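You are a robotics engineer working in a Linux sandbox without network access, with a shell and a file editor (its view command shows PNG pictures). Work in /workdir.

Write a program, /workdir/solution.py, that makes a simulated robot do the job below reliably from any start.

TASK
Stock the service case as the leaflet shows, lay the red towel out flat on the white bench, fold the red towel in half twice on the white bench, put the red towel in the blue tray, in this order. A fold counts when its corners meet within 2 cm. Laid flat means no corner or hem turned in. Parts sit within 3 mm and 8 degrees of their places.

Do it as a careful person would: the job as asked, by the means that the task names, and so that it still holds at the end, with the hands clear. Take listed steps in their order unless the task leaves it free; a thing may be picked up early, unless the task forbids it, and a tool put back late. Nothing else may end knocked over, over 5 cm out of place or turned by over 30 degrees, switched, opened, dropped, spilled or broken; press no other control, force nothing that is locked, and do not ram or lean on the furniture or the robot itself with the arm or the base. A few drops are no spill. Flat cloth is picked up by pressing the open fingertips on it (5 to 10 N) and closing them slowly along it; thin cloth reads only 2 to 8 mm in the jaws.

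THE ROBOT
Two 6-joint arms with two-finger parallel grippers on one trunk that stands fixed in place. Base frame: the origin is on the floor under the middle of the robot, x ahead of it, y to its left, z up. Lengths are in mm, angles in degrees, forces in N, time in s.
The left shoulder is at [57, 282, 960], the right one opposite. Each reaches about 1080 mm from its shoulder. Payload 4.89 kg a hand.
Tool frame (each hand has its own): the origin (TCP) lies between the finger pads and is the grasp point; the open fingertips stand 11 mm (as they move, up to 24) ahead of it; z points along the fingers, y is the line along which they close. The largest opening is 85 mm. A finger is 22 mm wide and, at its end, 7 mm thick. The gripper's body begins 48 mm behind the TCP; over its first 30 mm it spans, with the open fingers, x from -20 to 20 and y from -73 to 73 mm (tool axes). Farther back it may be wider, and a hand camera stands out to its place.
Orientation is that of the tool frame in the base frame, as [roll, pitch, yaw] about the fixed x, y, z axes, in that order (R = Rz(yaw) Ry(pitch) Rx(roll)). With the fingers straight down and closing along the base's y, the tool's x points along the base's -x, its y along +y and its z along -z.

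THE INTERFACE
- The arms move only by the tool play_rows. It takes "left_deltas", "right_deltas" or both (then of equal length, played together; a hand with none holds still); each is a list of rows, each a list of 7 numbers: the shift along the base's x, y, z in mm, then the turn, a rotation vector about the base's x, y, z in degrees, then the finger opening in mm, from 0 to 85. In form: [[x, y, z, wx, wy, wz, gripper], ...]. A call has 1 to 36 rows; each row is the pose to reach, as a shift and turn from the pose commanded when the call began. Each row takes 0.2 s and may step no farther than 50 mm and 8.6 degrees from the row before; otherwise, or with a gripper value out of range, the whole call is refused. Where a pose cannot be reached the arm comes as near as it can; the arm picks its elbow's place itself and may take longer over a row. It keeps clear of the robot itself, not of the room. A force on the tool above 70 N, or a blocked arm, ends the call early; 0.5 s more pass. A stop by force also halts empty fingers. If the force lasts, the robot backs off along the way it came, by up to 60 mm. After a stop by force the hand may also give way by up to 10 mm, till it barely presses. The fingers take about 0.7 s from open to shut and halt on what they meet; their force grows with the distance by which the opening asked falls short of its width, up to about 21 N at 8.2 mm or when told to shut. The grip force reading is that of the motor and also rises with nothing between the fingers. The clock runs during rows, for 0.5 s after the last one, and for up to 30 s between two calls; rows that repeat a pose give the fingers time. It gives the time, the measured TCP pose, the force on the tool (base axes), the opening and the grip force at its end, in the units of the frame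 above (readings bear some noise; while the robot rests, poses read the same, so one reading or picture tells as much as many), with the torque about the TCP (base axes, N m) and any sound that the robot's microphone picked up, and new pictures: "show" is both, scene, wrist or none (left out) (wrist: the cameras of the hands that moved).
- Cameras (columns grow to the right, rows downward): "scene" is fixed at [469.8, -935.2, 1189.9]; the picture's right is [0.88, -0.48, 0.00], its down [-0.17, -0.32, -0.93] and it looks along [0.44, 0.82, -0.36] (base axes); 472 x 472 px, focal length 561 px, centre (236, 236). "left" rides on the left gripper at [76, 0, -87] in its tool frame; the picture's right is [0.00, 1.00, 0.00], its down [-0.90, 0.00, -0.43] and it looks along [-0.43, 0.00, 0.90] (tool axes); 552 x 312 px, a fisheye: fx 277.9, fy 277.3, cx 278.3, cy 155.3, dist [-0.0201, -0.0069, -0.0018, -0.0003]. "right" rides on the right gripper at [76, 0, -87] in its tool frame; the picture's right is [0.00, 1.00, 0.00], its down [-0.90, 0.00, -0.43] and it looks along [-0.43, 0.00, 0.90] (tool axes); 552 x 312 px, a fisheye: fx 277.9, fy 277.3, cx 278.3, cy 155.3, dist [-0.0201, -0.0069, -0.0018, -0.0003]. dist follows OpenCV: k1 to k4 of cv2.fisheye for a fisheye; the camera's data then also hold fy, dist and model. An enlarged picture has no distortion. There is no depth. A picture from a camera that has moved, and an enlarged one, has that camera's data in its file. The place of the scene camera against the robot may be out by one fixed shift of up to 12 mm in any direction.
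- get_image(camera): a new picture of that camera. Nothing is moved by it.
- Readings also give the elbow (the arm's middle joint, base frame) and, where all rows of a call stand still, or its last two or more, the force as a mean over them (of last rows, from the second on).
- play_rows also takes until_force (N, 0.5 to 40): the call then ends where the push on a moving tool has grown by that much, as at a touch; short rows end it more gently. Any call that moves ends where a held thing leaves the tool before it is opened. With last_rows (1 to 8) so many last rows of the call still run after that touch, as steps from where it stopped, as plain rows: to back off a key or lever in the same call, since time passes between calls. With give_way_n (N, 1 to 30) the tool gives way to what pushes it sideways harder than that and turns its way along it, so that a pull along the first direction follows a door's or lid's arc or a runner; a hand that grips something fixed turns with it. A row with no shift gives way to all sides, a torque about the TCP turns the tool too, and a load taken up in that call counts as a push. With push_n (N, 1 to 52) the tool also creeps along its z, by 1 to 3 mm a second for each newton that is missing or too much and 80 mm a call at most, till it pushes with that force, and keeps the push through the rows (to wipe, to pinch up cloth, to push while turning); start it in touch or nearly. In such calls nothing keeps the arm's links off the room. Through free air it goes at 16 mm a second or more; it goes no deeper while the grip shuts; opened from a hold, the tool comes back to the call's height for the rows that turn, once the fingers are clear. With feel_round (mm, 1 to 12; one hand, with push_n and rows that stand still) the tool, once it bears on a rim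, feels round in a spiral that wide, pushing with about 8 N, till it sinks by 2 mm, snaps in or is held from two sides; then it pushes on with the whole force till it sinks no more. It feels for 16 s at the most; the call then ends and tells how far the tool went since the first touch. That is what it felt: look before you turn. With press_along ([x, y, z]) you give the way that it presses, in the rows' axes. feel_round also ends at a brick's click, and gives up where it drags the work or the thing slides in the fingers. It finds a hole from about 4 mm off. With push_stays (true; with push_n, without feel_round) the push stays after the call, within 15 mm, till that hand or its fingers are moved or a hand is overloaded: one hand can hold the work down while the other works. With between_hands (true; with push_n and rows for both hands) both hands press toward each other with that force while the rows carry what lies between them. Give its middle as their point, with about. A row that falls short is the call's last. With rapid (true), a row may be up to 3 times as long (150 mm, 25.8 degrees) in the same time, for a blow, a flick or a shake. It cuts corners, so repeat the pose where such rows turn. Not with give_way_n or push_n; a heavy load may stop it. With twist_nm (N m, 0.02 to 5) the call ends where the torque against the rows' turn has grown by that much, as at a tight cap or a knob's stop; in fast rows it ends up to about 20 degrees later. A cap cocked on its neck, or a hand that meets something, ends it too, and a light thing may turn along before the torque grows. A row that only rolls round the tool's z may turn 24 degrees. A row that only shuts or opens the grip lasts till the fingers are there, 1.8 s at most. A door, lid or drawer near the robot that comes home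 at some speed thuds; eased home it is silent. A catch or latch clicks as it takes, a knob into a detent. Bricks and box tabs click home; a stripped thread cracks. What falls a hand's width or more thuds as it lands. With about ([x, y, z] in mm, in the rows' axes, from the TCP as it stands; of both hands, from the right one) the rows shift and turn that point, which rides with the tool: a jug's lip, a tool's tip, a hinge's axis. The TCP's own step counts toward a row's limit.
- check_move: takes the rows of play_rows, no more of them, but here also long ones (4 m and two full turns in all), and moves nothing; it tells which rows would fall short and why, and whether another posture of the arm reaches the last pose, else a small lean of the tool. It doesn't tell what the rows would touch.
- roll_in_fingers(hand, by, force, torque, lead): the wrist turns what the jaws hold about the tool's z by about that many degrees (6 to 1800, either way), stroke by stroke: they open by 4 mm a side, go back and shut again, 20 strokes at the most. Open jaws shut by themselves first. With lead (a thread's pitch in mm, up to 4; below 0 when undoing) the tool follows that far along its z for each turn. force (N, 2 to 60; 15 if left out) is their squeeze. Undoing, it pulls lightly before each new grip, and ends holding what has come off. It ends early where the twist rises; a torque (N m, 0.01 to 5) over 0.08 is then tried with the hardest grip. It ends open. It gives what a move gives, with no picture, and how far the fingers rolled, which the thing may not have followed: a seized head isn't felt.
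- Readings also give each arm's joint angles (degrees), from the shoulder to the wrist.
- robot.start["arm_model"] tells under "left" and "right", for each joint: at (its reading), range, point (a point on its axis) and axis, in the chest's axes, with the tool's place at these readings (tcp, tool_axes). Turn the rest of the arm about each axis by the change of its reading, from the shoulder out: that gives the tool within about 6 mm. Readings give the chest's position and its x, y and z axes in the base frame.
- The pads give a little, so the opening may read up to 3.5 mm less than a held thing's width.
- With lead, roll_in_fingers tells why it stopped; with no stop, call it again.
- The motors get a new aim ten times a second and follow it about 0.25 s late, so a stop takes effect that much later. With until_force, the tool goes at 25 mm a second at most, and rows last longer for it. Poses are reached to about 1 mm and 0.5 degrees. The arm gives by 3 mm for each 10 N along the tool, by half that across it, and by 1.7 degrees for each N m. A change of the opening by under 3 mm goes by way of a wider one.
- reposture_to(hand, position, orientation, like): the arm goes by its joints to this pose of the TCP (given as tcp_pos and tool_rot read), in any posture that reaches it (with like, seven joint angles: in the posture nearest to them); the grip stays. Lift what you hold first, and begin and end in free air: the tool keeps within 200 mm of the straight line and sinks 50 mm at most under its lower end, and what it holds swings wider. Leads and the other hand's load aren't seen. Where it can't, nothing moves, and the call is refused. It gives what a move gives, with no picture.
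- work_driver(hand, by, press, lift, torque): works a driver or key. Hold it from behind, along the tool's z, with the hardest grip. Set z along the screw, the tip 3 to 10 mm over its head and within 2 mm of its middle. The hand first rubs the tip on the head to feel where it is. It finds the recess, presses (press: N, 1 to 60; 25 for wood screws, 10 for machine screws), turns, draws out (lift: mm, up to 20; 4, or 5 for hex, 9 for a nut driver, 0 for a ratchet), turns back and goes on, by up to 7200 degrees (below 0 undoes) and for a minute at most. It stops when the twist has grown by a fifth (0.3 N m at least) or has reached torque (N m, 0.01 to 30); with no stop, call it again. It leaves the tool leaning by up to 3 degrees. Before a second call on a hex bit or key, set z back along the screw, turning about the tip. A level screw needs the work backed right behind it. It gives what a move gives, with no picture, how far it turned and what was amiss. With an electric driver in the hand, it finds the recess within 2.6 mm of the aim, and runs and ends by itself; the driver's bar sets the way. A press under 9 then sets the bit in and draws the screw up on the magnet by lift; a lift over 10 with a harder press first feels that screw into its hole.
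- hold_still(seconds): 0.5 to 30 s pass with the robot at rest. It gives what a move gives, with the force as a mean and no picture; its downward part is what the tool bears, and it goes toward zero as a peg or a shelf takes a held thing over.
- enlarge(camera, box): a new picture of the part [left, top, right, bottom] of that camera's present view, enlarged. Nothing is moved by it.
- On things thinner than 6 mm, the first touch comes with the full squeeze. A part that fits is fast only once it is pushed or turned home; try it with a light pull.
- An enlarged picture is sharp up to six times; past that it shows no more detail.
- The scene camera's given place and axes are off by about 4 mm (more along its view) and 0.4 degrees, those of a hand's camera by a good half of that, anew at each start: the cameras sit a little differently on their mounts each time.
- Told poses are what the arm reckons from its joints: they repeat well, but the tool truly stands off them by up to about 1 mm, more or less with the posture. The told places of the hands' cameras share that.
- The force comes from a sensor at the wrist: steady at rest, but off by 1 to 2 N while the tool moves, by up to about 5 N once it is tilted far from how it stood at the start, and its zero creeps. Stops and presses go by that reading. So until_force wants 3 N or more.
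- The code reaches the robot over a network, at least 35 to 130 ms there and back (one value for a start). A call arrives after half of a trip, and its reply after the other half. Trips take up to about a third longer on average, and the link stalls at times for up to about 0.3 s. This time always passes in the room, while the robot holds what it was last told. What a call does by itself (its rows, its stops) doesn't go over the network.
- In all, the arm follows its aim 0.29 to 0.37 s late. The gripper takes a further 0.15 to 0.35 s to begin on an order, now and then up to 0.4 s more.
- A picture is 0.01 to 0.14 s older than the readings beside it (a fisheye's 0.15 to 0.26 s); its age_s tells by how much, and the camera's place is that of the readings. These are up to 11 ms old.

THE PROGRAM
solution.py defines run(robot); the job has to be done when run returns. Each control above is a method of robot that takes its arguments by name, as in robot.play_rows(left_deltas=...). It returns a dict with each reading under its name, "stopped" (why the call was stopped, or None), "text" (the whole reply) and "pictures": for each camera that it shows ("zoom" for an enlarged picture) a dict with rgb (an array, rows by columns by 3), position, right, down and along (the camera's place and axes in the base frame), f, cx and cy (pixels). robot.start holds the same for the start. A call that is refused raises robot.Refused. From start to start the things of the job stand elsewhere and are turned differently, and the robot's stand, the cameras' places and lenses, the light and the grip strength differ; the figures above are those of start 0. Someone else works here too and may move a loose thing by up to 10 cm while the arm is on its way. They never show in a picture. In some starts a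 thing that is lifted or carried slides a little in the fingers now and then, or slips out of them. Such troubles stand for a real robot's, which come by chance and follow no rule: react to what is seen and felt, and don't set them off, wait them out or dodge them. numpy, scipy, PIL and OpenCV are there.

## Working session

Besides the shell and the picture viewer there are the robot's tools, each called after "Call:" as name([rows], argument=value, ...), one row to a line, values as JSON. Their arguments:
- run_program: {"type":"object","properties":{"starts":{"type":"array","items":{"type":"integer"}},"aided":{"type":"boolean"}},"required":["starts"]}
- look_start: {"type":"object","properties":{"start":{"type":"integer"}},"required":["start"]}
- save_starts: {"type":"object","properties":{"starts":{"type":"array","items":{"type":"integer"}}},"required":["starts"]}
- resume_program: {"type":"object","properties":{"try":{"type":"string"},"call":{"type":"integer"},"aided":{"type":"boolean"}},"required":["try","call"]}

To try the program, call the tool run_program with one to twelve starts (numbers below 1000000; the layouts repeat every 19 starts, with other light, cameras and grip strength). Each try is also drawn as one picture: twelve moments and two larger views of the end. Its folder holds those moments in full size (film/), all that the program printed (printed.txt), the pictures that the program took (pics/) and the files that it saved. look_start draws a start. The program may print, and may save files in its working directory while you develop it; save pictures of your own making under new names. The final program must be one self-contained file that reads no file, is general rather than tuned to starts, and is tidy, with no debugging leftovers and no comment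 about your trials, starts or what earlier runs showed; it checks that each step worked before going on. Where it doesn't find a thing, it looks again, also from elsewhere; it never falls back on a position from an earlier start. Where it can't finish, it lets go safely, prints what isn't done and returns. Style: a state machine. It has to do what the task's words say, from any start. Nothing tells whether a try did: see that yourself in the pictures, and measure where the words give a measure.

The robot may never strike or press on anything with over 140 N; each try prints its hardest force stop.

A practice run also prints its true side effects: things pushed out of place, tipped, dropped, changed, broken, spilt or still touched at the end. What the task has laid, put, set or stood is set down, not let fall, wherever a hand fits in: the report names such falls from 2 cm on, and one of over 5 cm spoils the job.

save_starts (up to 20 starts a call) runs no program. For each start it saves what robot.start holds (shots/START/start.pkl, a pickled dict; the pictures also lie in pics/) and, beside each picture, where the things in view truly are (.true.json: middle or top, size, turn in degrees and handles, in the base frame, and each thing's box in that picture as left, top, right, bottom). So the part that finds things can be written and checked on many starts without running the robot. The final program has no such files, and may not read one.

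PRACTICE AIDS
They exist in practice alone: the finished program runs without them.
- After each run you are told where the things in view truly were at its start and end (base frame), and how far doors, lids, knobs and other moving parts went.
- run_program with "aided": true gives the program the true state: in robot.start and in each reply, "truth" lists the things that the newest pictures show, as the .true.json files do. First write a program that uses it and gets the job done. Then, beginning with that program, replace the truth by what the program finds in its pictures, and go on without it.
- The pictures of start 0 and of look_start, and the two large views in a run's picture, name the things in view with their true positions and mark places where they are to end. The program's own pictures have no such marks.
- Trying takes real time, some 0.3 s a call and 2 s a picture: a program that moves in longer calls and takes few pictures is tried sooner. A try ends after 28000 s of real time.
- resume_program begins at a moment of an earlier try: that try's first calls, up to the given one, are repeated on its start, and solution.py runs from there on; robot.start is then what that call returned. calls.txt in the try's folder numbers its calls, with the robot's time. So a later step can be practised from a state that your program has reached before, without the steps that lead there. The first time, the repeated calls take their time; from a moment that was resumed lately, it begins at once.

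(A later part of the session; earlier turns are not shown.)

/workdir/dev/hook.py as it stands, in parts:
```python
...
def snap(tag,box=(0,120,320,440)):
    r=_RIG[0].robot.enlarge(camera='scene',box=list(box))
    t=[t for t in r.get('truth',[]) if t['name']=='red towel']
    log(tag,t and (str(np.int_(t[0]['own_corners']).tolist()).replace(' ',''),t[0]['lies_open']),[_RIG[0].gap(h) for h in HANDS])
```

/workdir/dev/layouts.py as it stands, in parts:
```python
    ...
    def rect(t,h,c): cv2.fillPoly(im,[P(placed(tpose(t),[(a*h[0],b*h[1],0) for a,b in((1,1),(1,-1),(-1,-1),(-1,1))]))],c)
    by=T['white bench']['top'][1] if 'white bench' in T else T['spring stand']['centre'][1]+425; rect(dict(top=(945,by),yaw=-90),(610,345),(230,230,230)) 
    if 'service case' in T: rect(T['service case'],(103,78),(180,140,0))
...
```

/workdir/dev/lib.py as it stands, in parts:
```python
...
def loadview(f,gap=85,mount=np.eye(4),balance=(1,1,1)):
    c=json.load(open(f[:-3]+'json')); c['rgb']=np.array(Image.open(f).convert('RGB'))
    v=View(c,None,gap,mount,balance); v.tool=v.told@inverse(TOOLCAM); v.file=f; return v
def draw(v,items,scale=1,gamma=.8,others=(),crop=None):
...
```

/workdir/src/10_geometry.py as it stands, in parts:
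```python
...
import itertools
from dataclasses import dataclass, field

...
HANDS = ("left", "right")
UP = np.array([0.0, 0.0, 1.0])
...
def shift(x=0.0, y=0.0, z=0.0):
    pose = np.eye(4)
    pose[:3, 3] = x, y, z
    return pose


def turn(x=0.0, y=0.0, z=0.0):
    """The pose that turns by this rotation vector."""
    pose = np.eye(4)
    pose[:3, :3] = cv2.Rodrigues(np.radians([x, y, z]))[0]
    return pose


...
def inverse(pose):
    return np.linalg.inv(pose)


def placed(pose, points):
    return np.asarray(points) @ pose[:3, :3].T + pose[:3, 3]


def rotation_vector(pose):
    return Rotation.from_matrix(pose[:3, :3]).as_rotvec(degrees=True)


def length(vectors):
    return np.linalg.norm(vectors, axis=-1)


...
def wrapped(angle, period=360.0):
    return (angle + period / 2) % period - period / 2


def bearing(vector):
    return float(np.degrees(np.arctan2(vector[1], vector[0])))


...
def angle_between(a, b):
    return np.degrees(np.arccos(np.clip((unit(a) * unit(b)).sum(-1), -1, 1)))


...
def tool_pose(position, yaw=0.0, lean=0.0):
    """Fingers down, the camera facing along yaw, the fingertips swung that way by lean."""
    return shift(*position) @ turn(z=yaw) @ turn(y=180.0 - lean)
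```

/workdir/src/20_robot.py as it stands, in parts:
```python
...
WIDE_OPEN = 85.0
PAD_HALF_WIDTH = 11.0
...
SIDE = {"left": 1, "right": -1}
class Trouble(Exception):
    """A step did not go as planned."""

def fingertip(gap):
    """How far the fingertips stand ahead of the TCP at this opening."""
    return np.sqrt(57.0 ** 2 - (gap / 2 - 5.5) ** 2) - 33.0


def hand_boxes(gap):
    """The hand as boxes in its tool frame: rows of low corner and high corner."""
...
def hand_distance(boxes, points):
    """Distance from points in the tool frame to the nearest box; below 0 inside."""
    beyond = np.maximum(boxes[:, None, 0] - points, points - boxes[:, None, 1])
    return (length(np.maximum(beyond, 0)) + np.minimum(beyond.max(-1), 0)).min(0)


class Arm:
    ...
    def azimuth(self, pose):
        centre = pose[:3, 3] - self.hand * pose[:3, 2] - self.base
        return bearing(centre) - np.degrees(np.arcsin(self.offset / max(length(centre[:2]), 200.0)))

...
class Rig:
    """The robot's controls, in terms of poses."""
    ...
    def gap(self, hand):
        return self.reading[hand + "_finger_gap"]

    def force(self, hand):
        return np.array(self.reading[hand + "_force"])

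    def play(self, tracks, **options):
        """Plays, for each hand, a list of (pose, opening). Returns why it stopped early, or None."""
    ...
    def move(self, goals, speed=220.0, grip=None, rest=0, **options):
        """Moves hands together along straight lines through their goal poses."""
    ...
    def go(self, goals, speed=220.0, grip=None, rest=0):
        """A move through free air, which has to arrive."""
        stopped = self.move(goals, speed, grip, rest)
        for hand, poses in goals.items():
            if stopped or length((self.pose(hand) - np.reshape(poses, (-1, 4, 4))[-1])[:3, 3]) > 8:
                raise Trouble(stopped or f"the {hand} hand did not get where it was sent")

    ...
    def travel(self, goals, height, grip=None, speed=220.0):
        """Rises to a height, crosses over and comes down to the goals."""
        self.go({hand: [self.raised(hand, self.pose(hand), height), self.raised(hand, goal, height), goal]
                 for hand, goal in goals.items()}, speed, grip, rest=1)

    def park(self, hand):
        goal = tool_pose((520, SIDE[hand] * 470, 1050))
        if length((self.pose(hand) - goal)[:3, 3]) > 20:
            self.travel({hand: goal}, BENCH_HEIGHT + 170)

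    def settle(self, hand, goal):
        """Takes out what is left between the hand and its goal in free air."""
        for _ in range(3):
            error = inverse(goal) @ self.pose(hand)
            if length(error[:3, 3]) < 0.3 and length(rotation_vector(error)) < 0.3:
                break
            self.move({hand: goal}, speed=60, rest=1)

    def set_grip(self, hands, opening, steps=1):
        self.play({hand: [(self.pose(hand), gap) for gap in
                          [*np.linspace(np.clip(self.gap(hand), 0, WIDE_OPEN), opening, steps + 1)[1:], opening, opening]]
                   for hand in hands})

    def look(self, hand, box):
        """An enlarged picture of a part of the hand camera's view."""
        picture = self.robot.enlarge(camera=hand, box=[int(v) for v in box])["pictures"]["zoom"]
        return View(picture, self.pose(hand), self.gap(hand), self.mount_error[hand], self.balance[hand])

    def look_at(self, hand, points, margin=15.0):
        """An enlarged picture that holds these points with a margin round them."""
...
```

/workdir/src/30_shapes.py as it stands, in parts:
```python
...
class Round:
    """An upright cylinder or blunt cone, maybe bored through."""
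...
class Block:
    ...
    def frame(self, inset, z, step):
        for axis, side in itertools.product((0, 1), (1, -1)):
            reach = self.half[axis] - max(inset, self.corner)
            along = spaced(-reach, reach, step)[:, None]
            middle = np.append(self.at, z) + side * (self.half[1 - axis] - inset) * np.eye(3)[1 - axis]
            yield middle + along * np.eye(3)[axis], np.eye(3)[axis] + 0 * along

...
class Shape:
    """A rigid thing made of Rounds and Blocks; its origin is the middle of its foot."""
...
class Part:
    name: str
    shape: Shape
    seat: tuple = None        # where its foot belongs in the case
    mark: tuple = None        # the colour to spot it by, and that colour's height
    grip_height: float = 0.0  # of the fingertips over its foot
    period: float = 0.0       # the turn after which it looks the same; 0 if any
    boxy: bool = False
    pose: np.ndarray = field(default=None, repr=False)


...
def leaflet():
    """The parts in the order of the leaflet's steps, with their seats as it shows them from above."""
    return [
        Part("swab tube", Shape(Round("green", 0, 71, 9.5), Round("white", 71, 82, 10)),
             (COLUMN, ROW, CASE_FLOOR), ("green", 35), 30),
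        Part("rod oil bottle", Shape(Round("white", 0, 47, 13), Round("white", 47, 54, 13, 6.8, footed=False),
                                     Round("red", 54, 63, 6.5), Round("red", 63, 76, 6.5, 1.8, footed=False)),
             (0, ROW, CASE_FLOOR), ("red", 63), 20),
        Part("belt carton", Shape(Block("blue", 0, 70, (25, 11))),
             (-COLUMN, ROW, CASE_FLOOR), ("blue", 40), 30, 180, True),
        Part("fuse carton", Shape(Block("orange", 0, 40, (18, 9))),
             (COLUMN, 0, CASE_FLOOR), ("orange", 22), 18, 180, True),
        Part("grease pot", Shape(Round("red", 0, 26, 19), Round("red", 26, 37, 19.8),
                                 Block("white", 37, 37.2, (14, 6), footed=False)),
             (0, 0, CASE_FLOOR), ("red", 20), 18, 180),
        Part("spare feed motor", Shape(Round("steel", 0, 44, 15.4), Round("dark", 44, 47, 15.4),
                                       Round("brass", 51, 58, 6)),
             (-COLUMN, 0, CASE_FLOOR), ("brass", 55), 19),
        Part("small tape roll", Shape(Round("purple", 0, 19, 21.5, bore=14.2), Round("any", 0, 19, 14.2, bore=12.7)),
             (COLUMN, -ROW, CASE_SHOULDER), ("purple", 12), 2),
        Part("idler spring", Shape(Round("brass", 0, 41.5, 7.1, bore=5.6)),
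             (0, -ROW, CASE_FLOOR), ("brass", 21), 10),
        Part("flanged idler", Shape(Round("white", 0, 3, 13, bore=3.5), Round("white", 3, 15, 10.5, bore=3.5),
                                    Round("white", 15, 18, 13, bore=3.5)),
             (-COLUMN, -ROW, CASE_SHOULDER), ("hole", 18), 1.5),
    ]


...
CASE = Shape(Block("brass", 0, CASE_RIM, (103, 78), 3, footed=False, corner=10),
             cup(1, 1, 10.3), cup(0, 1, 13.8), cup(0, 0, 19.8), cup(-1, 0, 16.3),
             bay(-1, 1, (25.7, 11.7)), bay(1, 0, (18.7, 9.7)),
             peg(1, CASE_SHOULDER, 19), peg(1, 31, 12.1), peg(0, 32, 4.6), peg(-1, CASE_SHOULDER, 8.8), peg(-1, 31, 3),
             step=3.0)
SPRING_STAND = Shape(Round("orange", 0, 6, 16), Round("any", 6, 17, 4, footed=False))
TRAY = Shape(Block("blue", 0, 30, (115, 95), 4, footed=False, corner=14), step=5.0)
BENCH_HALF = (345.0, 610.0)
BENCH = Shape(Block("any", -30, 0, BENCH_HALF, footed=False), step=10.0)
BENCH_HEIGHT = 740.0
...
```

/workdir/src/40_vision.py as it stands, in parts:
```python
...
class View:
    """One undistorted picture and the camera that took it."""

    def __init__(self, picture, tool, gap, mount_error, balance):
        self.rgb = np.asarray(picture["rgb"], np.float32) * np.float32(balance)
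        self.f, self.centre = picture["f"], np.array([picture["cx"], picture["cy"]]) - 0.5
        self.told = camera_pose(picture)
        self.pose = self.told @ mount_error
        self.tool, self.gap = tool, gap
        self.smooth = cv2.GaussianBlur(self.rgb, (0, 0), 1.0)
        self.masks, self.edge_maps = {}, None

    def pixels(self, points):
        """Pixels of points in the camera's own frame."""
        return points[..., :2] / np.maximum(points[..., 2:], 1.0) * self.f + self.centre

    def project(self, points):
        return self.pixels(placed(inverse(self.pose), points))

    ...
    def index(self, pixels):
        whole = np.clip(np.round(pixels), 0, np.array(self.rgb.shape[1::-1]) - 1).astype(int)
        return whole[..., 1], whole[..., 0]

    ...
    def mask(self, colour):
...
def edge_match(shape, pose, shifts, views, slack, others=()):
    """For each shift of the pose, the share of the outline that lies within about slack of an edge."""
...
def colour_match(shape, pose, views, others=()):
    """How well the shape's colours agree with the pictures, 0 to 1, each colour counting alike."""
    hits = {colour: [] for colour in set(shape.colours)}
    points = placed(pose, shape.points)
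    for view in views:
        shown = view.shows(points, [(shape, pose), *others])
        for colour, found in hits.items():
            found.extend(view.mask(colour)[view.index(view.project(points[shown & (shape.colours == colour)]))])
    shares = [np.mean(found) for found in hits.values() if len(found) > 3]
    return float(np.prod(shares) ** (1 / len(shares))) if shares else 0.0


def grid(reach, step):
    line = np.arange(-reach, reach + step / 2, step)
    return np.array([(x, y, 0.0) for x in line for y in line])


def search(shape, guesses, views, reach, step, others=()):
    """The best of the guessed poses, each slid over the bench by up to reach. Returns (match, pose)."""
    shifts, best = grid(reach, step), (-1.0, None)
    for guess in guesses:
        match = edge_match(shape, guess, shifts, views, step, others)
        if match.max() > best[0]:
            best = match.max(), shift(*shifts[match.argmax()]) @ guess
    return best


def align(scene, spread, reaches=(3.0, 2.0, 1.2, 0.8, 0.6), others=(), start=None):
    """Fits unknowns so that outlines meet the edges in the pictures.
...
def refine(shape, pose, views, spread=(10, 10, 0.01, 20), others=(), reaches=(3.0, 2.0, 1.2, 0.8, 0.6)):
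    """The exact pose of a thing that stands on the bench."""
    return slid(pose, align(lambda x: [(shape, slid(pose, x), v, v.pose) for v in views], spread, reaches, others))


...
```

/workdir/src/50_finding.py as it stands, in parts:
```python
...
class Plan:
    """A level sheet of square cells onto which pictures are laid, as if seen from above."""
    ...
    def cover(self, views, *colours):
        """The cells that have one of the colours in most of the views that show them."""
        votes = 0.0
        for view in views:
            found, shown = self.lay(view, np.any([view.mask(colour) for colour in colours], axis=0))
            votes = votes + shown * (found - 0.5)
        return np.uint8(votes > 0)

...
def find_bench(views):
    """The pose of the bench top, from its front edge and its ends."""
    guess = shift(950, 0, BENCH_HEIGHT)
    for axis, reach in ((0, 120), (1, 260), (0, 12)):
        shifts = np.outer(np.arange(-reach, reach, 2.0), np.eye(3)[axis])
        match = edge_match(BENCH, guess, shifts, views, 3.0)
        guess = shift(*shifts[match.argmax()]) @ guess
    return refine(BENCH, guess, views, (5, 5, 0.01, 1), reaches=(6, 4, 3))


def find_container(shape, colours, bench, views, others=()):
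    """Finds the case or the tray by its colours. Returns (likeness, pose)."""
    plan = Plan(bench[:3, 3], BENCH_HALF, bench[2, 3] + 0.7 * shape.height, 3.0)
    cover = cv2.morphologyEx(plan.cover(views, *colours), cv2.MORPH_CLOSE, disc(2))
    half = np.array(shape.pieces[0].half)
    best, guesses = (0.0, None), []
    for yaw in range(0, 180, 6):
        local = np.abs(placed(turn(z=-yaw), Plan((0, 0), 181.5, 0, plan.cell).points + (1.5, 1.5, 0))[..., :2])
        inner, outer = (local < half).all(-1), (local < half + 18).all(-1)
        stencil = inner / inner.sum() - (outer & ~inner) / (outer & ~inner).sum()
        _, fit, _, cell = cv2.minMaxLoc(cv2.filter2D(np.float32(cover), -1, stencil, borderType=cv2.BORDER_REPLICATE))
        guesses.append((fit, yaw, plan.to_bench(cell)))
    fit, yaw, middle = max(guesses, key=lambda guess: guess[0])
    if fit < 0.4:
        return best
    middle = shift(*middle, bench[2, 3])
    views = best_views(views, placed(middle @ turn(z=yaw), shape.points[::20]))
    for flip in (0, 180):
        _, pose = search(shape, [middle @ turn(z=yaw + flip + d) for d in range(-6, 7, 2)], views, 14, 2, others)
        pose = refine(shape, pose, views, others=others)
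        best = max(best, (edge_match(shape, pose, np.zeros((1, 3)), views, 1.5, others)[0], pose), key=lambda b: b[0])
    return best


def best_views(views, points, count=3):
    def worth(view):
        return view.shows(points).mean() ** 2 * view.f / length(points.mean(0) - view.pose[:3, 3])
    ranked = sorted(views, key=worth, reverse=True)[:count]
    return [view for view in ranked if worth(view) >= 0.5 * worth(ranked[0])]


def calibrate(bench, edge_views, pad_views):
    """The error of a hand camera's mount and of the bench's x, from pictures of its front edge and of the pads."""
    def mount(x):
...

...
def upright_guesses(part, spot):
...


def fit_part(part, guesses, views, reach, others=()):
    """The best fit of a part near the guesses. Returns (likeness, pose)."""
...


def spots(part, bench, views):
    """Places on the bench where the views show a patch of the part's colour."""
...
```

View /workdir/v/m.png

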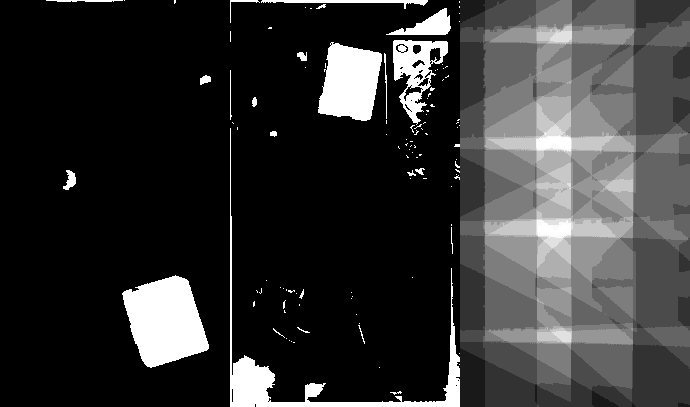

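```bash
cd /workdir && python3 - <<'EOF'
p='src/40_vision.py'; s=open(p).read()
s=s.replace('''            found.extend(view.mask(colour)[view.index(view.project(points[shown & (shape.colours == colour)]))])
''','''            pixels = view.project(points[shown & (shape.colours == colour)])
            cell = 2.5 * shape.step * view.f / length(pose[:3, 3] - view.pose[:3, 3])
            _, evenly = np.unique(np.round(pixels / cell), axis=0, return_index=True)
            found.extend(view.mask(colour)[view.index(pixels[evenly])])
''')
s=s.replace('''def search(shape, guesses, views, reach, step, others=()):
    """The best of the guessed poses, each slid over the bench by up to reach. Returns (match, pose)."""
    shifts, best = grid(reach, step), (-1.0, None)''','''def search(shape, guesses, views, reach, step, others=(), plane=np.eye(4)):
    """The best of the guessed poses, each slid in a plane by up to reach. Returns (match, pose)."""
    shifts, best = grid(reach, step) @ plane[:3, :3].T, (-1.0, None)''')
open(p,'w').write(s)
p='src/50_finding.py'; s=open(p).read()
s=s.replace("bench[2, 3] + 0.7 * shape.height, 3.0)","bench[2, 3] + 0.6 * shape.height, 3.0)")
s=s.replace('''    for flip in (0, 180):
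        _, pose = search(shape, [middle @ turn(z=yaw + flip + d) for d in range(-6, 7, 2)], views, 14, 2, others)
        pose = refine(shape, pose, views, others=others)
        best = max(best, (edge_match(shape, pose, np.zeros((1, 3)), views, 1.5, others)[0], pose), key=lambda b: b[0])
    return best
''','''    return fit_container(shape, [middle @ turn(z=yaw + flip) for flip in (0, 90, 180, 270)], views, 30, others)


def fit_container(shape, guesses, views, reach, others=(), rise=0.01):
    """The best fit of the case or the tray near the guesses. Returns (match, pose)."""
    _, pose = search(shape, [guess @ turn(z=d) for guess in guesses for d in range(-6, 7, 2)], views, reach, 2, others)
    pose = refine(shape, pose, views, (10, 10, rise, 20), others)
    return edge_match(shape, pose, np.zeros((1, 3)), views, 1.5, others)[0], pose
''')
s=s.replace('''    best, guesses = (0.0, None), []
''','''    guesses = []
''').replace('''        return best
    middle''','''        return 0.0, None
    middle''')
s=s.replace('''    return refine(BENCH, guess, views, (5, 5, 0.01, 1), reaches=(6, 4, 3))''','''    return refine(BENCH, guess, views, (5, 5, 0.01, 0.001), reaches=(6, 4, 3))''')
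open(p,'w').write(s)
p='src/30_shapes.py'; s=open(p).read()
s=s.replace("grip_height: float = 0.0  # of the fingertips over its foot","grip_heights: tuple = ()  # of the fingertips over its foot")
for a,b in (('("green", 35), 30)','("green", 35), (34, 48, 60))'),('("red", 63), 20)','("red", 63), (21, 31))'),('("blue", 40), 30,','("blue", 40), (32, 43, 52),'),('("orange", 22), 18,','("orange", 22), (19, 25),'),('("red", 20), 18,','("red", 20), (19,),'),('("brass", 55), 19)','("brass", 55), (20, 29))'),('("purple", 12), 2)','("purple", 12), (2.5, 7))'),('("brass", 21), 10)','("brass", 21), (14, 24))'),('("hole", 18), 1.5)','("hole", 18), (1.5,))')):
    assert a in s; s=s.replace(a,b)
s=s.replace('''    pose: np.ndarray = field(default=None, repr=False)
''','''    pose: np.ndarray = None   # where it stands; None while that is not known
    seated: bool = False
''')
s=s.replace('''SPRING_STAND = Shape(Round("orange", 0, 6, 16), Round("any", 6, 17, 4, footed=False))''','''SPRING_STAND = Shape(Round("orange", 0, 6, 16), Round("any", 6, 17, 4, footed=False))''')
open(p,'w').write(s)
p='src/10_geometry.py'; s=open(p).read()
s=s.replace("from dataclasses import dataclass, field","from collections import Counter\nfrom dataclasses import dataclass")
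open(p,'w').write(s)
EOF
cat > src/55_scene.py <<'EOF'
# ---------------------------------------------------------------- what stands where

HALF_VIEWS = ((68, 0, 298, 215), (258, 0, 488, 215))
CLEAR_HEIGHT = BENCH_HEIGHT + 130    # an empty hand passes over everything on the bench


class Scene:
    """Where the things on the bench are, as last seen."""

    def __init__(self, rig):
        self.rig = rig
        self.parts = leaflet()
        self.stand = Part("spring stand", SPRING_STAND, mark=("orange", 6))
        self.bench = self.edge = self.case = self.tray = self.towel = None

    def sweep(self):
        """Pictures of the whole bench from both hands."""
        views, stations = [], [(680, 0), (820, 5), (880, 25)]
        for lanes, order in (((130, -450), stations), ((450, -130), stations[::-1])):
            for x, lean in order:
                goals = {hand: tool_pose((x, y, BENCH_HEIGHT + 290), 0, lean) for hand, y in zip(HANDS, lanes)}
                self.rig.travel(goals, BENCH_HEIGHT + 260, WIDE_OPEN)
                views += [self.rig.look(hand, box) for hand in HANDS for box in HALF_VIEWS]
        return views

    def measure_bench(self, views):
        """Finds the bench, then sights straight down its front edge to learn how the cameras sit."""
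        rig, bench = self.rig, find_bench(views)
        edge_views, pad_views = {hand: [] for hand in HANDS}, {hand: [] for hand in HANDS}
        below = {hand: placed(bench, (4 - BENCH_HALF[0], side * 280 - bench[1, 3], 0)) for hand, side in SIDE.items()}
        for yaw in (90, 0, -90):
            goals = {}
            for hand, side in SIDE.items():
                camera = tool_pose((0, 0, 0), side * yaw, -10) @ rig.mount[hand]
                goals[hand] = tool_pose(below[hand] + 400 * UP - camera[:3, 3], side * yaw, -10)
            rig.go(goals, rest=2)
            for hand in HANDS:
                edge_views[hand].append(rig.look_at(hand, below[hand], 90))
                pad_views[hand].append(rig.look_at(hand, placed(rig.pose(hand), hand_boxes(WIDE_OPEN)[[0, 4]]), 10))
        errors = []
        for hand in HANDS:
            rig.mount_error[hand], error = calibrate(bench, edge_views[hand], pad_views[hand])
            errors.append(error)
            log("mount", hand, rig.mount_error[hand][:3, 3], rotation_vector(rig.mount_error[hand]) * 10, bench[0, 3] + error - 345)
        for view in views:
            view.pose = view.told @ rig.mount_error[view.hand]
        self.bench = shift(x=np.mean(errors)) @ bench
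        self.edge = self.bench[0, 3] - BENCH_HALF[0]
        for arm in rig.arm.values():
            arm.bench_edge = self.edge

    def identify(self, views):
        """Finds everything that is not yet in the case. Returns the names of what it misses."""
        missing = []
        for name, shape, colours in (("case", CASE, ("dark", "brass")), ("tray", TRAY, ("blue",))):
            match, pose = find_container(shape, colours, self.bench, views)
            log(name, match, pose is not None and (pose[:2, 3], bearing(pose[:3, 0])))
            if match < 0.42:
                missing.append(name)
            elif shape is CASE:
                self.set_case(pose)
            else:
                self.tray = pose
        plan = Plan(self.bench[:3, 3], BENCH_HALF, BENCH_HEIGHT + 8, 3.0)
        patches = plan.patches(plan.cover(views, "red"), 6000)
        if patches:
            self.towel = max(patches, key=len).mean(0)
        else:
            missing.append("towel")
        loose = [part for part in self.parts if not part.seated]
        # The white idler stands out least, so it is sought where nothing else is.
        for part in (self.stand, *loose):
            part.pose = None
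        for part in sorted((*loose, self.stand), key=lambda part: part.mark[0] == "hole"):
            self.find_part(part, views)
        return missing + [part.name for part in loose if part.pose is None]

    def find_part(self, part, views):
        """Looks for a part all over these views. Tells whether it was found."""
        part.pose, best = None, 0.45 if part.mark[0] == "hole" else 0.21
        others = self.things()
        for spot in spots(part, self.bench, views):
            if self.is_free(spot):
                near = best_views(views, spot + part.shape.points[::10])
                score, pose = fit_part(part, upright_guesses(part, spot), near, 16)
                if score > best and self.is_free(pose[:3, 3]):
                    best, part.pose = score, pose
        log("found", part.name, best, part.pose is not None and part.pose[:2, 3])
        return part.pose is not None

    def set_case(self, pose):
        for part in self.parts:
            if part.seated:
                part.pose = pose @ inverse(self.case) @ part.pose
        self.case = pose

    def things(self, without=None):
        """The shapes and poses of the small things whose places are known."""
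        return [(part.shape, part.pose) for part in (*self.parts, self.stand)
                if part.pose is not None and part is not without]

    def containers(self):
        return [(shape, pose) for shape, pose in ((CASE, self.case), (TRAY, self.tray)) if pose is not None]

    def leaflet_foot(self):
        """The least x at which the leaflet, which leans behind the case, can stand."""
        return max(placed(self.case, CASE.points)[:, 0].max() + 8, self.bench[0, 3] + 105)

    def is_free(self, spot):
        """Whether no known thing stands on this spot of the bench."""
        if self.case is not None and spot[0] > self.leaflet_foot():
            return False
        return not any((np.abs(placed(inverse(pose), spot))[:2] < shape.points.max(0)[:2] + 3).all()
                       for shape, pose in self.things() + self.containers())

    def obstacles(self, near, without=None):
        """Points on whatever stands round a place."""
        foot = self.leaflet_foot()
        ramp = [(foot + z / 2, self.case[1, 3] + y, BENCH_HEIGHT + z) for y in range(-340, 341, 17) for z in range(0, 280, 14)]
        points = np.vstack([ramp] + [placed(pose, shape.points) for shape, pose in self.things(without) + self.containers()])
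        return points[length(points[:, :2] - near[:2]) < 95 + points[:, 2] - BENCH_HEIGHT]


EOF
cat > src/60_stocking.py <<'EOF'
# ---------------------------------------------------------------- stocking the case

PICK_PLAY, RELEASE_PLAY = 16.0, 6.0    # how much wider than the part the fingers open
CARRY_HEIGHT = 102.0                   # of a carried part's foot over the bench
ENTRY_HEIGHT = 37.0                    # of its foot over the bench, just above the pegs


def width_across(shape, hold):
    """The width, between the fingers, of a shape that has this pose in the tool frame."""
    return np.ptp(placed(hold, shape.points)[:, 1])


class Stocker:
    """Moves that take a part from the bench to its seat."""

    def __init__(self, rig, scene):
        self.rig, self.scene = rig, scene
        self.hand = "right"
        self.hold = None     # the pose of the part in the tool frame

    def merit(self, hand, pose, gap, obstacles):
        """How good a tool pose is for reach and room; below 0 where it will not do."""
        arm = self.rig.arm[hand]
        slack = min(arm.slack(pose), arm.slack(shift(z=CARRY_HEIGHT) @ pose))
        if slack < 4:
            return -np.inf
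        room = hand_distance(hand_boxes(gap), placed(inverse(pose), obstacles)).min(initial=8.0)
        roll = abs(wrapped(bearing(-pose[:3, 0]) - arm.azimuth(pose)))
        return room + min(slack, 15) / 10 - roll / 120 - 50 * (room < 1)

    def seats(self, part):
        """The poses in which the part is right in its seat."""
        return [self.scene.case @ shift(*part.seat) @ turn(z=yaw) for yaw in np.arange(0, 360, part.period or 15)]

    def choose_grasp(self, part):
        """Chooses a hand and a hold that suit both the part's place and its seat."""
        round_part = self.scene.obstacles(part.pose[:3, 3], part)
        round_seat = self.scene.obstacles(placed(self.scene.case, part.seat), part)
        best = -np.inf
        for lean, height, hand in itertools.product(range(0, 41, 8), part.grip_heights, HANDS[::-1]):
            cost = lean / 20 + (height - part.grip_heights[0]) / 15
            if 19 - cost < best + 1:
                continue
            rise = height + PAD_HALF_WIDTH * np.sin(np.radians(lean)) + 8 * np.cos(np.radians(lean))
            for yaw in range(0, int(part.period) or 1, 90 if part.boxy else 15):
                pads = tool_pose((0, 0, rise), yaw, lean)
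                width = width_across(part.shape, inverse(pads))
                grasp = pads @ shift(z=8 - fingertip(width))
                stands = [part.pose @ turn(z=turned) for turned in np.arange(0, 360, part.period or 15)]
                picks = [self.merit(hand, pose @ grasp, width + PICK_PLAY, round_part) for pose in stands]
                seats = self.seats(part)
                places = [self.merit(hand, pose @ grasp, width + RELEASE_PLAY, round_seat) for pose in seats]
                if max(picks) + max(places) - cost > best:
                    best = max(picks) + max(places) - cost
                    choice = hand, inverse(grasp), stands[np.argmax(picks)], seats[np.argmax(places)]
                    note = lean, height, max(picks), max(places)
        if best < -60:
            raise Trouble(f"no way to take the {part.name} to its seat")
        self.hand, self.hold, part.pose, seat = choice
        self.seat = inverse(self.scene.case) @ seat
        log("grasp", part.name, self.hand, *note)

    def sight(self, part):
        """Looks at a standing part from close by. Tells whether it is still where it was."""
        view = self.rig.look_at(self.hand, placed(part.pose, part.shape.points[::7]), 16)
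        others = [(shape, pose) for shape, pose in self.scene.things(part) if length((pose - part.pose)[:3, 3]) < 130]
        score, pose = fit_part(part, [part.pose], [view], 6, others)
        log("sight", score, (pose - part.pose)[:2, 3], true_error(part, pose))
        if score > 0.3:
            part.pose = pose if part.period else shift(*(pose - part.pose)[:3, 3]) @ part.pose
        return score > 0.3

    def pick(self, part):
        """Takes a part off the bench. Tells whether it was there to be taken."""
        rig, hand, grasp = self.rig, self.hand, inverse(self.hold)
        width = width_across(part.shape, self.hold)
        rig.park(other_hand(hand))
        above = placed(part.pose, part.shape.points)[:, 2].max() + 36 - (part.pose @ grasp)[2, 3]
        rig.travel({hand: shift(z=above) @ part.pose @ grasp}, CLEAR_HEIGHT, width + PICK_PLAY)
        if not self.sight(part):
            return False
        rig.go({hand: part.pose @ grasp}, speed=90, rest=1)
        rig.settle(hand, part.pose @ grasp)
        if not self.sight(part):
            return False
        rig.set_grip([hand], 0)
        self.hold = inverse(rig.pose(hand)) @ part.pose
        self.hold[1, 3] = 0.0
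        self.check_held(part)
        rig.go({hand: shift(z=CARRY_HEIGHT) @ rig.pose(hand)}, speed=140)
        self.check_held(part)
        part.pose = None
        return True

    def check_held(self, part):
        if not -4.5 < self.rig.gap(self.hand) - width_across(part.shape, self.hold) < 3:
            raise Trouble(f"the {part.name} is not in the fingers")

    def sight_hold(self, part):
        """Sees how the part sits in the fingers now."""
        tool, shape = self.rig.pose(self.hand), part.shape
        view = self.rig.look_at(self.hand, placed(tool @ self.hold, shape.points[::7]), 14)

        def slipped(pose, x):
            return tool @ shift(*x[:3]) @ turn(y=x[3]) @ inverse(tool) @ pose @ turn(z=x[4])

        def fitted(pose, spread):
            pose = slipped(pose, align(lambda x: [(shape, slipped(pose, x), view, view.pose)], spread, (1.5, 1.0, 0.7, 0.5)))
            return edge_match(shape, pose, np.zeros((1, 3)), [view], 0.5)[0], pose

        twist = 3.0 if part.period else 0.01
        match, pose = fitted(tool @ self.hold, (0.5, 0.5, 0.2, 0.5, twist))
        tilted = [slipped(pose, (0, 0, 0, tilt, 0)) for tilt in range(-12, 13, 3)]
        other_match, other = fitted(search(shape, tilted, [view], 12, 0.8, plane=tool @ turn(x=90))[1], (2, 0.5, 2, 3, twist))
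        log("hold", match, true_error(part, pose), other_match, true_error(part, other))
        if other_match > match + 0.06:
            match, pose = other_match, other
        if match > 0.3:
            self.hold = inverse(tool) @ pose

    def sight_case(self, held=()):
        """Sees exactly where the case is from where the hand is now."""
        scene = self.scene
        view = self.rig.look(self.hand, (128, 0, 428, 260))
        others = [(part.shape, part.pose) for part in scene.parts if part.seated] + list(held)
        match, pose = fit_container(CASE, [scene.case], [view], 6, others, rise=0.3)
        log("case", match, (pose - scene.case)[:3, 3], pose[2, 3])
        if match < 0.5:
            raise Trouble("the case is not where it was")
        scene.set_case(pose)

    def over_seat(self, height):
        """The tool pose that has the part's foot over its seat, this high over the bench."""
        return self.scene.case @ shift(z=height - self.seat[2, 3]) @ self.seat @ inverse(self.hold)

    def sight_all(self, part):
        self.check_held(part)
        self.sight_hold(part)
        self.sight_case([(part.shape, self.rig.pose(self.hand) @ self.hold)])

    def carry(self, part):
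        goal = self.over_seat(CARRY_HEIGHT)
        self.rig.travel({self.hand: goal}, goal[2, 3])
        self.sight_all(part)

    def insert(self, part):
        """Lowers the held part into its seat. Tells whether it went all the way down."""
        rig, hand = self.rig, self.hand

        def left_to_go():
            return (rig.pose(hand) - self.over_seat(part.seat[2]))[2, 3]

        rig.go({hand: [self.over_seat(left_to_go() + part.seat[2]), self.over_seat(ENTRY_HEIGHT)]}, speed=90, rest=1)
        self.sight_all(part)
        rig.settle(hand, self.over_seat(ENTRY_HEIGHT))
        rig.move({hand: self.over_seat(part.seat[2] - 4)}, speed=18, until_force=5)
        log("down", left_to_go(), rig.force(hand), rig.reading["stopped"])
        if left_to_go() > 3:
            self.check_held(part)
            rig.play({hand: [(rig.pose(hand), 0.0)] * 3}, push_n=9, feel_round=3, press_along=[0, 0, -1])
            log("felt", left_to_go(), rig.force(hand), rig.reading["stopped"])
        return left_to_go() < 5

    def release(self, part):
        rig, hand = self.rig, self.hand
        part.pose = rig.pose(hand) @ self.hold
        rig.set_grip([hand], width_across(part.shape, self.hold) + RELEASE_PLAY)
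        rig.go({hand: shift(z=CARRY_HEIGHT - 10) @ rig.pose(hand)}, speed=110, rest=1)

    def is_seated(self, part):
        """Looks whether the part stands upright in its seat."""
        self.rig.set_grip([self.hand], WIDE_OPEN)
        self.sight_case([(part.shape, part.pose)])
        seat = self.scene.case @ self.seat
        view = self.rig.look_at(self.hand, placed(seat, part.shape.points[::7]), 16)
        others = [(CASE, self.scene.case)] + [(p.shape, p.pose) for p in self.scene.parts if p.seated]
        score, pose = fit_part(part, [seat], [view], 4, others)
        error = inverse(seat) @ pose
        log("seated", part.name, score, error[:2, 3], bearing(error[:3, 0]), true_error(part, seat))
        part.pose = pose
        return score > 0.25 and length(error[:2, 3]) < 2.8 and (not part.period or abs(bearing(error[:3, 0])) < 6)


EOF
cat > src/90_job.py <<'EOF'
def run(robot):
    rig = Rig(robot); scene = Scene(rig); st = Stocker(rig, scene)
    views = scene.sweep(); scene.measure_bench(views); print(scene.identify(views)); del views
    for part in scene.parts:
        for attempt in range(3):
            try:
                if part.pose is None: raise Trouble("unknown")
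                st.choose_grasp(part)
                if not st.pick(part): raise Trouble("moved")
                st.carry(part)
                for k in range(3):
                    if st.insert(part): break
                st.release(part)
                part.seated = st.is_seated(part)
                if not part.seated: print("NOT SEATED", part.name); part.seated = True
                break
            except Trouble as t:
                print("TROUBLE", part.name, rig.reading["time"], t); log("TROUBLE", t, rig.reading["text"]); snap("trouble", (0, 0, 472, 472))
                if rig.grip[st.hand] == 0 and rig.gap(st.hand) > 5: return
                print(scene.identify(scene.sweep()))
    report()
EOF
python3 - <<'EOF'
p='/workdir/src/20_robot.py'; s=open(p).read()
s=s.replace('''def fingertip(gap):''','''def other_hand(hand):
    return HANDS[hand == "left"]


def fingertip(gap):''')
s=s.replace("return View(picture, self.pose(hand),","return View(picture, hand, self.pose(hand),")
open(p,'w').write(s)
p='/workdir/src/40_vision.py'; s=open(p).read()
s=s.replace("def __init__(self, picture, tool, gap,","def __init__(self, picture, hand, tool, gap,").replace("self.tool, self.gap = tool, gap","self.hand, self.tool, self.gap = hand, tool, gap")
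open(p,'w').write(s)
p='/workdir/dev/lib.py'; s=open(p).read()
s=s.replace("View(c,None,gap","View(c,None,None,gap")+'''
def log(*a): print(*[round(float(x),2) if isinstance(x,(float,np.floating)) else x for x in a])
def true_error(*a): return ''
'''
open(p,'w').write(s)
EOF
cat >> dev/hook.py <<'EOF'

_T={}
class _Spy:
    def __init__(s,r): s._r=r; s.note(r.start)
    def note(s,rep):
        if isinstance(rep,dict):
            for t in rep.get('truth') or []: _T[t['name']]=t
        return rep
    def __getattr__(s,n):
        f=getattr(s._r,n)
        return f if n in('start','Refused') else (lambda **k: s.note(f(**k)))
_init2=Rig.__init__
def _init3(self,robot): _init2(self,robot); self.robot=_Spy(robot)
Rig.__init__=_init3
def true_error(part,pose):
    t=_T.get(part.name)
    if not t: return ''
    return 'E%s tilt %.1f/%.1f yaw %.0f'%(placed(pose,(0,0,part.shape.height/2))-t['centre'],angle_between(pose[:3,2],UP),t.get('tilt',0),wrapped(bearing(pose[:3,0])-t['yaw'],180)*(part.period>0))
def report(): pass
EOF
dev/mk.sh
```

```text
(no output)
```

Call:
run_program(starts=[20], aided=true)

```text
start 20: the program ran to its end; ended at 339 s after 263 calls; force stops 0; side effects: none; picture: runs/026_start20/film.png
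truly, at the start (base frame, mm): service case middle [914.0, -401.0, 756.0], turned 98.0 degrees; belt carton middle [660.0, -487.0, 775.0], turned -102.0 degrees; rod oil bottle middle [696.0, -93.0, 778.0], turned 159.0 degrees; swab tube middle [813.0, -169.0, 781.0], turned -68.0 degrees; spare feed motor middle [883.0, -123.0, 769.0], turned -146.0 degrees; grease pot middle [774.0, -358.0, 758.0], turned -99.0 degrees; fuse carton middle [648.0, -161.0, 760.0], turned 15.0 degrees; flanged idler middle [754.0, -468.0, 749.0], turned -153.0 degrees; idler spring middle [725.0, -166.0, 761.0], turned 46.0 degrees; small tape roll middle [713.0, -272.0, 749.0], turned 177.0 degrees; red towel middle [751.0, 323.0, 760.0], its own corners [[713.0, 338.0, 741.0], [693.0, 201.0, 742.0], [776.0, 234.0, 776.0], [816.0, 439.0, 741.0]], 34% lying open; white bench top [945.0, 50.0, 740.0], turned -90.0 degrees; blue tray top [1107.0, 302.0, 744.0], turned -85.0 degrees; spring stand middle [655.0, -375.0, 749.0], turned 0.0 degrees
truly, at the end (base frame, mm): service case middle [913.0, -402.0, 756.0], turned 98.0 degrees; belt carton middle [876.0, -471.0, 780.0], turned -81.0 degrees; rod oil bottle middle [866.0, -408.0, 783.0], turned 110.0 degrees; swab tube middle [801.0, -340.0, 750.0], turned -149.0 degrees; spare feed motor middle [922.0, -464.0, 774.0], turned -172.0 degrees; grease pot middle [913.0, -401.0, 763.0], turned -82.0 degrees; fuse carton middle [903.0, -338.0, 765.0], turned 98.0 degrees; flanged idler middle [970.0, -458.0, 766.0], turned -145.0 degrees; idler spring middle [960.0, -395.0, 766.0], turned 38.0 degrees; small tape roll middle [950.0, -332.0, 766.0], turned -141.0 degrees; red towel middle [751.0, 323.0, 760.0], its own corners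 [[713.0, 338.0, 741.0], [693.0, 201.0, 742.0], [776.0, 234.0, 776.0], [816.0, 439.0, 741.0]], 34% lying open; white bench top [945.0, 50.0, 740.0], turned -90.0 degrees; blue tray top [1107.0, 302.0, 744.0], turned -85.0 degrees; case leaflet middle [1168.0, -205.0, 873.0], turned -88.0 degrees; spring stand middle [655.0, -375.0, 749.0], turned 0.0 degrees
[]
NOT SEATED swab tube
```

```bash
cd /workdir && cut -c1-170 runs/026_start20/log.txt
```

```text
28.0 v36 mount left [ 0.1 -2.  -0.4] [0.5 0.1 3.3] 599.74
28.0 v36 mount right [-2.   1.1  0.2] [-3.5 -0.7 -0. ] 600.51
28.0 v36 case 0.83 (array([ 913.9, -400.1]), 98.45399725573263)
28.0 v36 tray 0.7 (array([1105.5,  306.7]), 95.2970347143903)
28.0 v36 found swab tube 0.48 [ 813.  -168.5]
28.0 v36 found rod oil bottle 0.59 [696.5 -92.6]
28.0 v36 found belt carton 0.45 [ 661.3 -486.8]
28.0 v36 found fuse carton 0.57 [ 648.1 -159.4]
28.0 v36 found grease pot 0.4 [ 774.  -356.7]
28.0 v36 found spare feed motor 0.75 [ 884.  -122.2]
28.0 v36 found small tape roll 0.59 [ 712.9 -271.9]
28.0 v36 found idler spring 0.28 [ 725.2 -165.2]
28.0 v36 found spring stand 0.67 [ 655.8 -375.4]
28.0 v36 found flanged idler 0.63 [ 754.9 -466.7]
28.0 v36 grasp swab tube right 0 34 9.48 9.48
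55.4 v37 sight 0.71 [0.6 0.2] E[0.6 0.7 0. ] tilt 0.0/0.0 yaw 0
60.2 v38 sight 0.7 [0.8 0.1] E[1.4 0.8 0. ] tilt 0.0/0.0 yaw 0
65.7 v39 hold 0.66 E[ 2.   0.7 -0. ] tilt 0.2/0.0 yaw 0 0.68 E[1.4 0.8 0.7] tilt 0.1/0.0 yaw 0
65.7 v40 case 0.9 [-0.1 -0.2  0.4] 740.37
67.9 v41 hold 0.72 E[ 1.9  0.2 -0.3] tilt 0.4/0.0 yaw 0 0.74 E[1.3 0.3 0.4] tilt 0.1/0.0 yaw 0
67.9 v42 case 0.9 [-0.1 -0.1  0.1] 740.42
73.7 v42 down 13.5 [ 0.2  0.3 -0.1] stopped in row 8 (right hand): the force on the tool changed by as much as was asked; the commanded pose now lies on the row's line, a
91.7 v42 felt -1.7 [-6.8 -2.1  8.9] None
97.7 v43 case 0.89 [-0.7 -0.1  0.4] 740.86
97.7 v44 seated swab tube 0.0 [ 2.6 -0.1] -6.0 E[59.  -2.1 36.9] tilt 0.0/89.0 yaw -0
97.7 v44 grasp rod oil bottle right 0 31 9.46 9.27
101.3 v45 sight 0.79 [-0.7 -0.2] E[-0.2  0.2  0. ] tilt 0.0/0.0 yaw 0
106.2 v46 sight 0.58 [1.7 0.6] E[1.5 0.8 0. ] tilt 0.0/0.0 yaw 0
112.4 v47 hold 0.63 E[ 1.2 -0.1  0.3] tilt 0.6/0.0 yaw 0 0.72 E[0.5 0.8 1.8] tilt 0.5/0.0 yaw 0
112.4 v48 case 0.9 [0.5 0.1 0.4] 741.27
114.8 v49 hold 0.71 E[0.3 0.6 1.4] tilt 0.1/0.0 yaw 0 0.71 E[0.2 0.7 1.7] tilt 0.2/0.0 yaw 0
114.8 v50 case 0.9 [-0.   0.2  0.3] 741.55
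121.2 v50 down 0.05 [ 0.6 -0.6  0.2] stopped in row 10 (right hand): the force on the tool changed by as much as was asked; the commanded pose now lies on the row's line,
126.9 v51 case 0.91 [-0.1 -0.4  0.2] 741.8
126.9 v52 seated rod oil bottle 0.73 [-0.3  0.3] 2.96 E[-0.2  0.5  1.8] tilt 0.0/0.0 yaw 0
126.9 v52 grasp belt carton right 0 32 8.81 8.93
131.2 v53 sight 0.96 [ 0.2 -0.6] E[ 1.5 -0.4  0. ] tilt 0.0/0.0 yaw 0
135.9 v54 sight 0.86 [-0.3  0.2] E[ 1.2 -0.2  0. ] tilt 0.0/0.0 yaw -0
141.3 v55 hold 0.68 E[-0.4  0.3  0.7] tilt 0.2/0.0 yaw -3 0.69 E[-0.5  0.7  2.4] tilt 0.3/0.0 yaw -3
141.3 v56 case 0.91 [0.7 0.3 0.1] 741.85
143.6 v57 hold 0.67 E[ 0.1  0.1 -0. ] tilt 0.3/0.0 yaw -3 0.65 E[ 0.4 -0.1 -0.7] tilt 0.4/0.0 yaw -2
143.6 v58 case 0.9 [-0.1  0.  -0.1] 741.79
149.2 v58 down 13.49 [-0.8  0.2  0.6] stopped in row 7 (right hand): the force on the tool changed by as much as was asked; the commanded pose now lies on the row's line,
152.9 v58 felt -1.81 [-0.5  0.1  1.4] stopped in row 3 (right hand): it sank and bears again, or is held from two sides; the commanded pose is now the measured one
158.4 v59 case 0.89 [ 0.5 -0.2  0.1] 741.87
158.4 v60 seated belt carton 0.88 [-0.6  0.1] 0.69 E[1.4 0.3 1.9] tilt 0.0/0.0 yaw -0
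158.4 v60 grasp fuse carton right 0 25 8.76 9.4
162.7 v61 sight 0.94 [ 0.4 -1.2] E[0.5 0.4 0. ] tilt 0.0/0.0 yaw -0
164.1 v62 sight 0.69 [ 0.  -0.6] E[ 0.5 -0.3  0. ] tilt 0.0/0.0 yaw -0
170.9 v63 hold 0.96 E[1.1 1.2 0.1] tilt 0.2/0.0 yaw -0 0.98 E[ 1.4  1.3 -0.3] tilt 0.2/0.0 yaw -0
170.9 v64 case 0.86 [-1.1 -0.  -0. ] 741.85
173.2 v65 hold 0.97 E[ 0.9  1.2 -0.3] tilt 0.3/0.0 yaw 1 0.97 E[ 1.   1.2 -0.6] tilt 0.4/0.0 yaw 1
173.2 v66 case 0.87 [ 0.1 -0.3 -0.2] 741.63
179.7 v66 down -1.46 [ 0.  -0.2  1.4] stopped in row 10 (right hand): the force on the tool changed by as much as was asked; the commanded pose now lies on the row's line
184.9 v67 case 0.83 [-0.1 -0.   0.1] 741.7
184.9 v68 seated fuse carton 0.95 [ 0.3 -0.7] -0.25 E[-0.1  0.5  1.7] tilt 0.0/0.0 yaw 0
184.9 v68 grasp grease pot right 8 19 9.47 6.44
188.7 v69 sight 0.55 [ 0.9 -0.6] E[0.9 0.7 0.6] tilt 0.0/0.0 yaw -0
193.2 v70 sight 0.53 [ 0.  -0.3] E[1.  0.4 0.6] tilt 0.0/0.0 yaw -0
198.7 v71 hold 0.66 E[1.4 0.5 0.1] tilt 0.3/0.0 yaw 0 0.71 E[0.7 0.4 1.1] tilt 0.8/0.0 yaw 0
198.7 v72 case 0.82 [-0.7 -0.1  0.1] 741.83
201.1 v73 hold 0.7 E[1.2 0.8 0.2] tilt 0.2/0.0 yaw -0 0.73 E[0.5 0.8 1.1] tilt 0.2/0.0 yaw -0
201.1 v74 case 0.74 [-0.3 -0.3 -0.2] 741.62
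206.6 v74 down 14.36 [0.4 0.3 1.5] stopped in row 7 (right hand): the force on the tool changed by as much as was asked; the commanded pose now lies on the row's line, as
213.7 v74 felt -1.54 [0.5 0.3 2.3] stopped in row 3 (right hand): it sank and bears again, or is held from two sides; the commanded pose is now the measured one
218.8 v75 case 0.8 [0.5 0.5 0.1] 741.67
218.8 v76 seated grease pot 0.43 [-0.4 -0.2] -0.25 E[-0.2  0.3  2.3] tilt 0.0/0.0 yaw 0
218.8 v76 grasp spare feed motor right 0 29 9.44 9.46
222.7 v77 sight 0.72 [-0.6 -0.8] E[0.4 0.  0. ] tilt 0.0/0.0 yaw -0
227.3 v78 sight 0.71 [0.6 0.6] E[1.  0.6 0. ] tilt 0.0/0.0 yaw -0
233.4 v79 hold 0.58 E[1.  1.  0.3] tilt 0.6/0.0 yaw -0 0.62 E[0.6 1.1 1.1] tilt 0.7/0.0 yaw -0
233.4 v80 case 0.85 [0.5 0.1 0.1] 741.77
235.8 v81 hold 0.61 E[0.3 0.4 0.8] tilt 0.1/0.0 yaw -0 0.61 E[0.  0.4 1.2] tilt 0.1/0.0 yaw -0
235.8 v82 case 0.77 [-0.2 -0.1 -0.2] 741.6
242.3 v82 down -1.43 [-0.2  0.1  1.2] stopped in row 11 (right hand): the force on the tool changed by as much as was asked; the commanded pose now lies on the row's line
247.8 v83 case 0.84 [0.4 0.  0.2] 741.82
247.8 v84 seated spare feed motor 0.47 [-0.4  0.6] -2.99 E[1.  0.  1.8] tilt 0.0/0.0 yaw -0
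247.8 v84 grasp small tape roll right 8 7 9.46 8.33
252.1 v85 sight 0.86 [0.3 0.6] E[0.2 0.7 0.5] tilt 0.0/0.0 yaw -0
256.6 v86 sight 0.76 [ 0.2 -0.1] E[0.4 0.6 0.5] tilt 0.0/0.0 yaw 0
262.6 v87 hold 0.75 E[1.2 0.6 0.5] tilt 1.1/0.0 yaw -0 0.82 E[ 0.2 -0.2  1.8] tilt 0.6/0.0 yaw -0
262.6 v88 case 0.79 [-0.5 -0.8 -0.3] 741.56
264.9 v89 hold 0.85 E[-0.  -0.5  1.3] tilt 0.2/0.0 yaw -0 0.84 E[-0.1 -0.6  1.4] tilt 0.3/0.0 yaw -0
264.9 v90 case 0.75 [-0.1 -0.4 -0.1] 741.49
270.6 v90 down 0.02 [-0.5  0.6  1.9] stopped in row 7 (right hand): the force on the tool changed by as much as was asked; the commanded pose now lies on the row's line, 
275.6 v91 case 0.81 [ 0.1  0.6 -0.2] 741.29
275.6 v92 seated small tape roll 0.74 [ 0.1 -0.2] -0.37 E[0.2 1.  1.8] tilt 0.0/0.0 yaw -0
275.6 v92 grasp idler spring right 8 14 9.44 6.95
280.3 v93 sight 0.58 [0.5 0.1] E[ 0.7  0.9 -0.3] tilt 0.0/0.0 yaw -0
284.9 v94 sight 0.42 [0.5 0.2] E[ 1.1  1.1 -0.3] tilt 0.0/0.0 yaw -0
291.1 v95 hold 0.77 E[ 1.8  0.8 -0. ] tilt 0.4/1.0 yaw -0 0.76 E[ 5.3  0.5 -4.1] tilt 2.4/1.0 yaw -0
291.1 v96 case 0.77 [ 0.2  0.5 -0.1] 741.2
293.4 v97 hold 0.83 E[ 2.   0.4 -0.2] tilt 0.1/0.0 yaw -0 0.83 E[ 2.2  0.5 -1.7] tilt 2.6/0.0 yaw -0
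293.4 v98 case 0.64 [-0.3 -0.   0.1] 741.28
298.2 v98 down 26.57 [0.9 0.3 1. ] stopped in row 3 (right hand): the force on the tool changed by as much as was asked; the commanded pose now lies on the row's line, as
305.4 v98 felt -1.83 [0.1 0.6 2.2] stopped in row 3 (right hand): it sank and bears again, or is held from two sides; the commanded pose is now the measured one
310.9 v99 case 0.79 [-0.   0.  -0.1] 741.17
310.9 v100 seated idler spring 0.45 [0.8 0.3] 0.01 E[-0.5  1.2  0.9] tilt 0.0/0.0 yaw -0
310.9 v100 grasp flanged idler right 8 1.5 9.5 9.46
314.4 v101 sight 0.91 [ 0.3 -0.2] E[1.2 1.  0. ] tilt 0.0/0.0 yaw -0
318.9 v102 sight 0.84 [ 0.3 -0.2] E[1.5 0.8 0. ] tilt 0.0/0.0 yaw -0
324.7 v103 hold 0.82 E[0.4 0.4 0.1] tilt 0.2/0.0 yaw -0 0.86 E[-0.6  0.5  1.4] tilt 0.3/0.0 yaw -0
324.7 v104 case 0.83 [ 0.  -0.1  0. ] 741.22
327.0 v105 hold 0.75 E[ 1.   0.5 -0.6] tilt 0.3/0.0 yaw -0 0.85 E[-0.5  0.7  1.5] tilt 0.3/0.0 yaw -0
327.0 v106 case 0.75 [ 0.2  0.1 -0. ] 741.19
332.8 v106 down 1.07 [0.3 0.2 2.2] stopped in row 7 (right hand): the force on the tool changed by as much as was asked; the commanded pose now lies on the row's line, as
338.2 v107 case 0.82 [0.  0.1 0.2] 741.35
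338.2 v108 seated flanged idler 0.79 [ 0.6 -0.1] -0.1 E[-0.9  0.9  1.3] tilt 0.0/0.0 yaw -0
```

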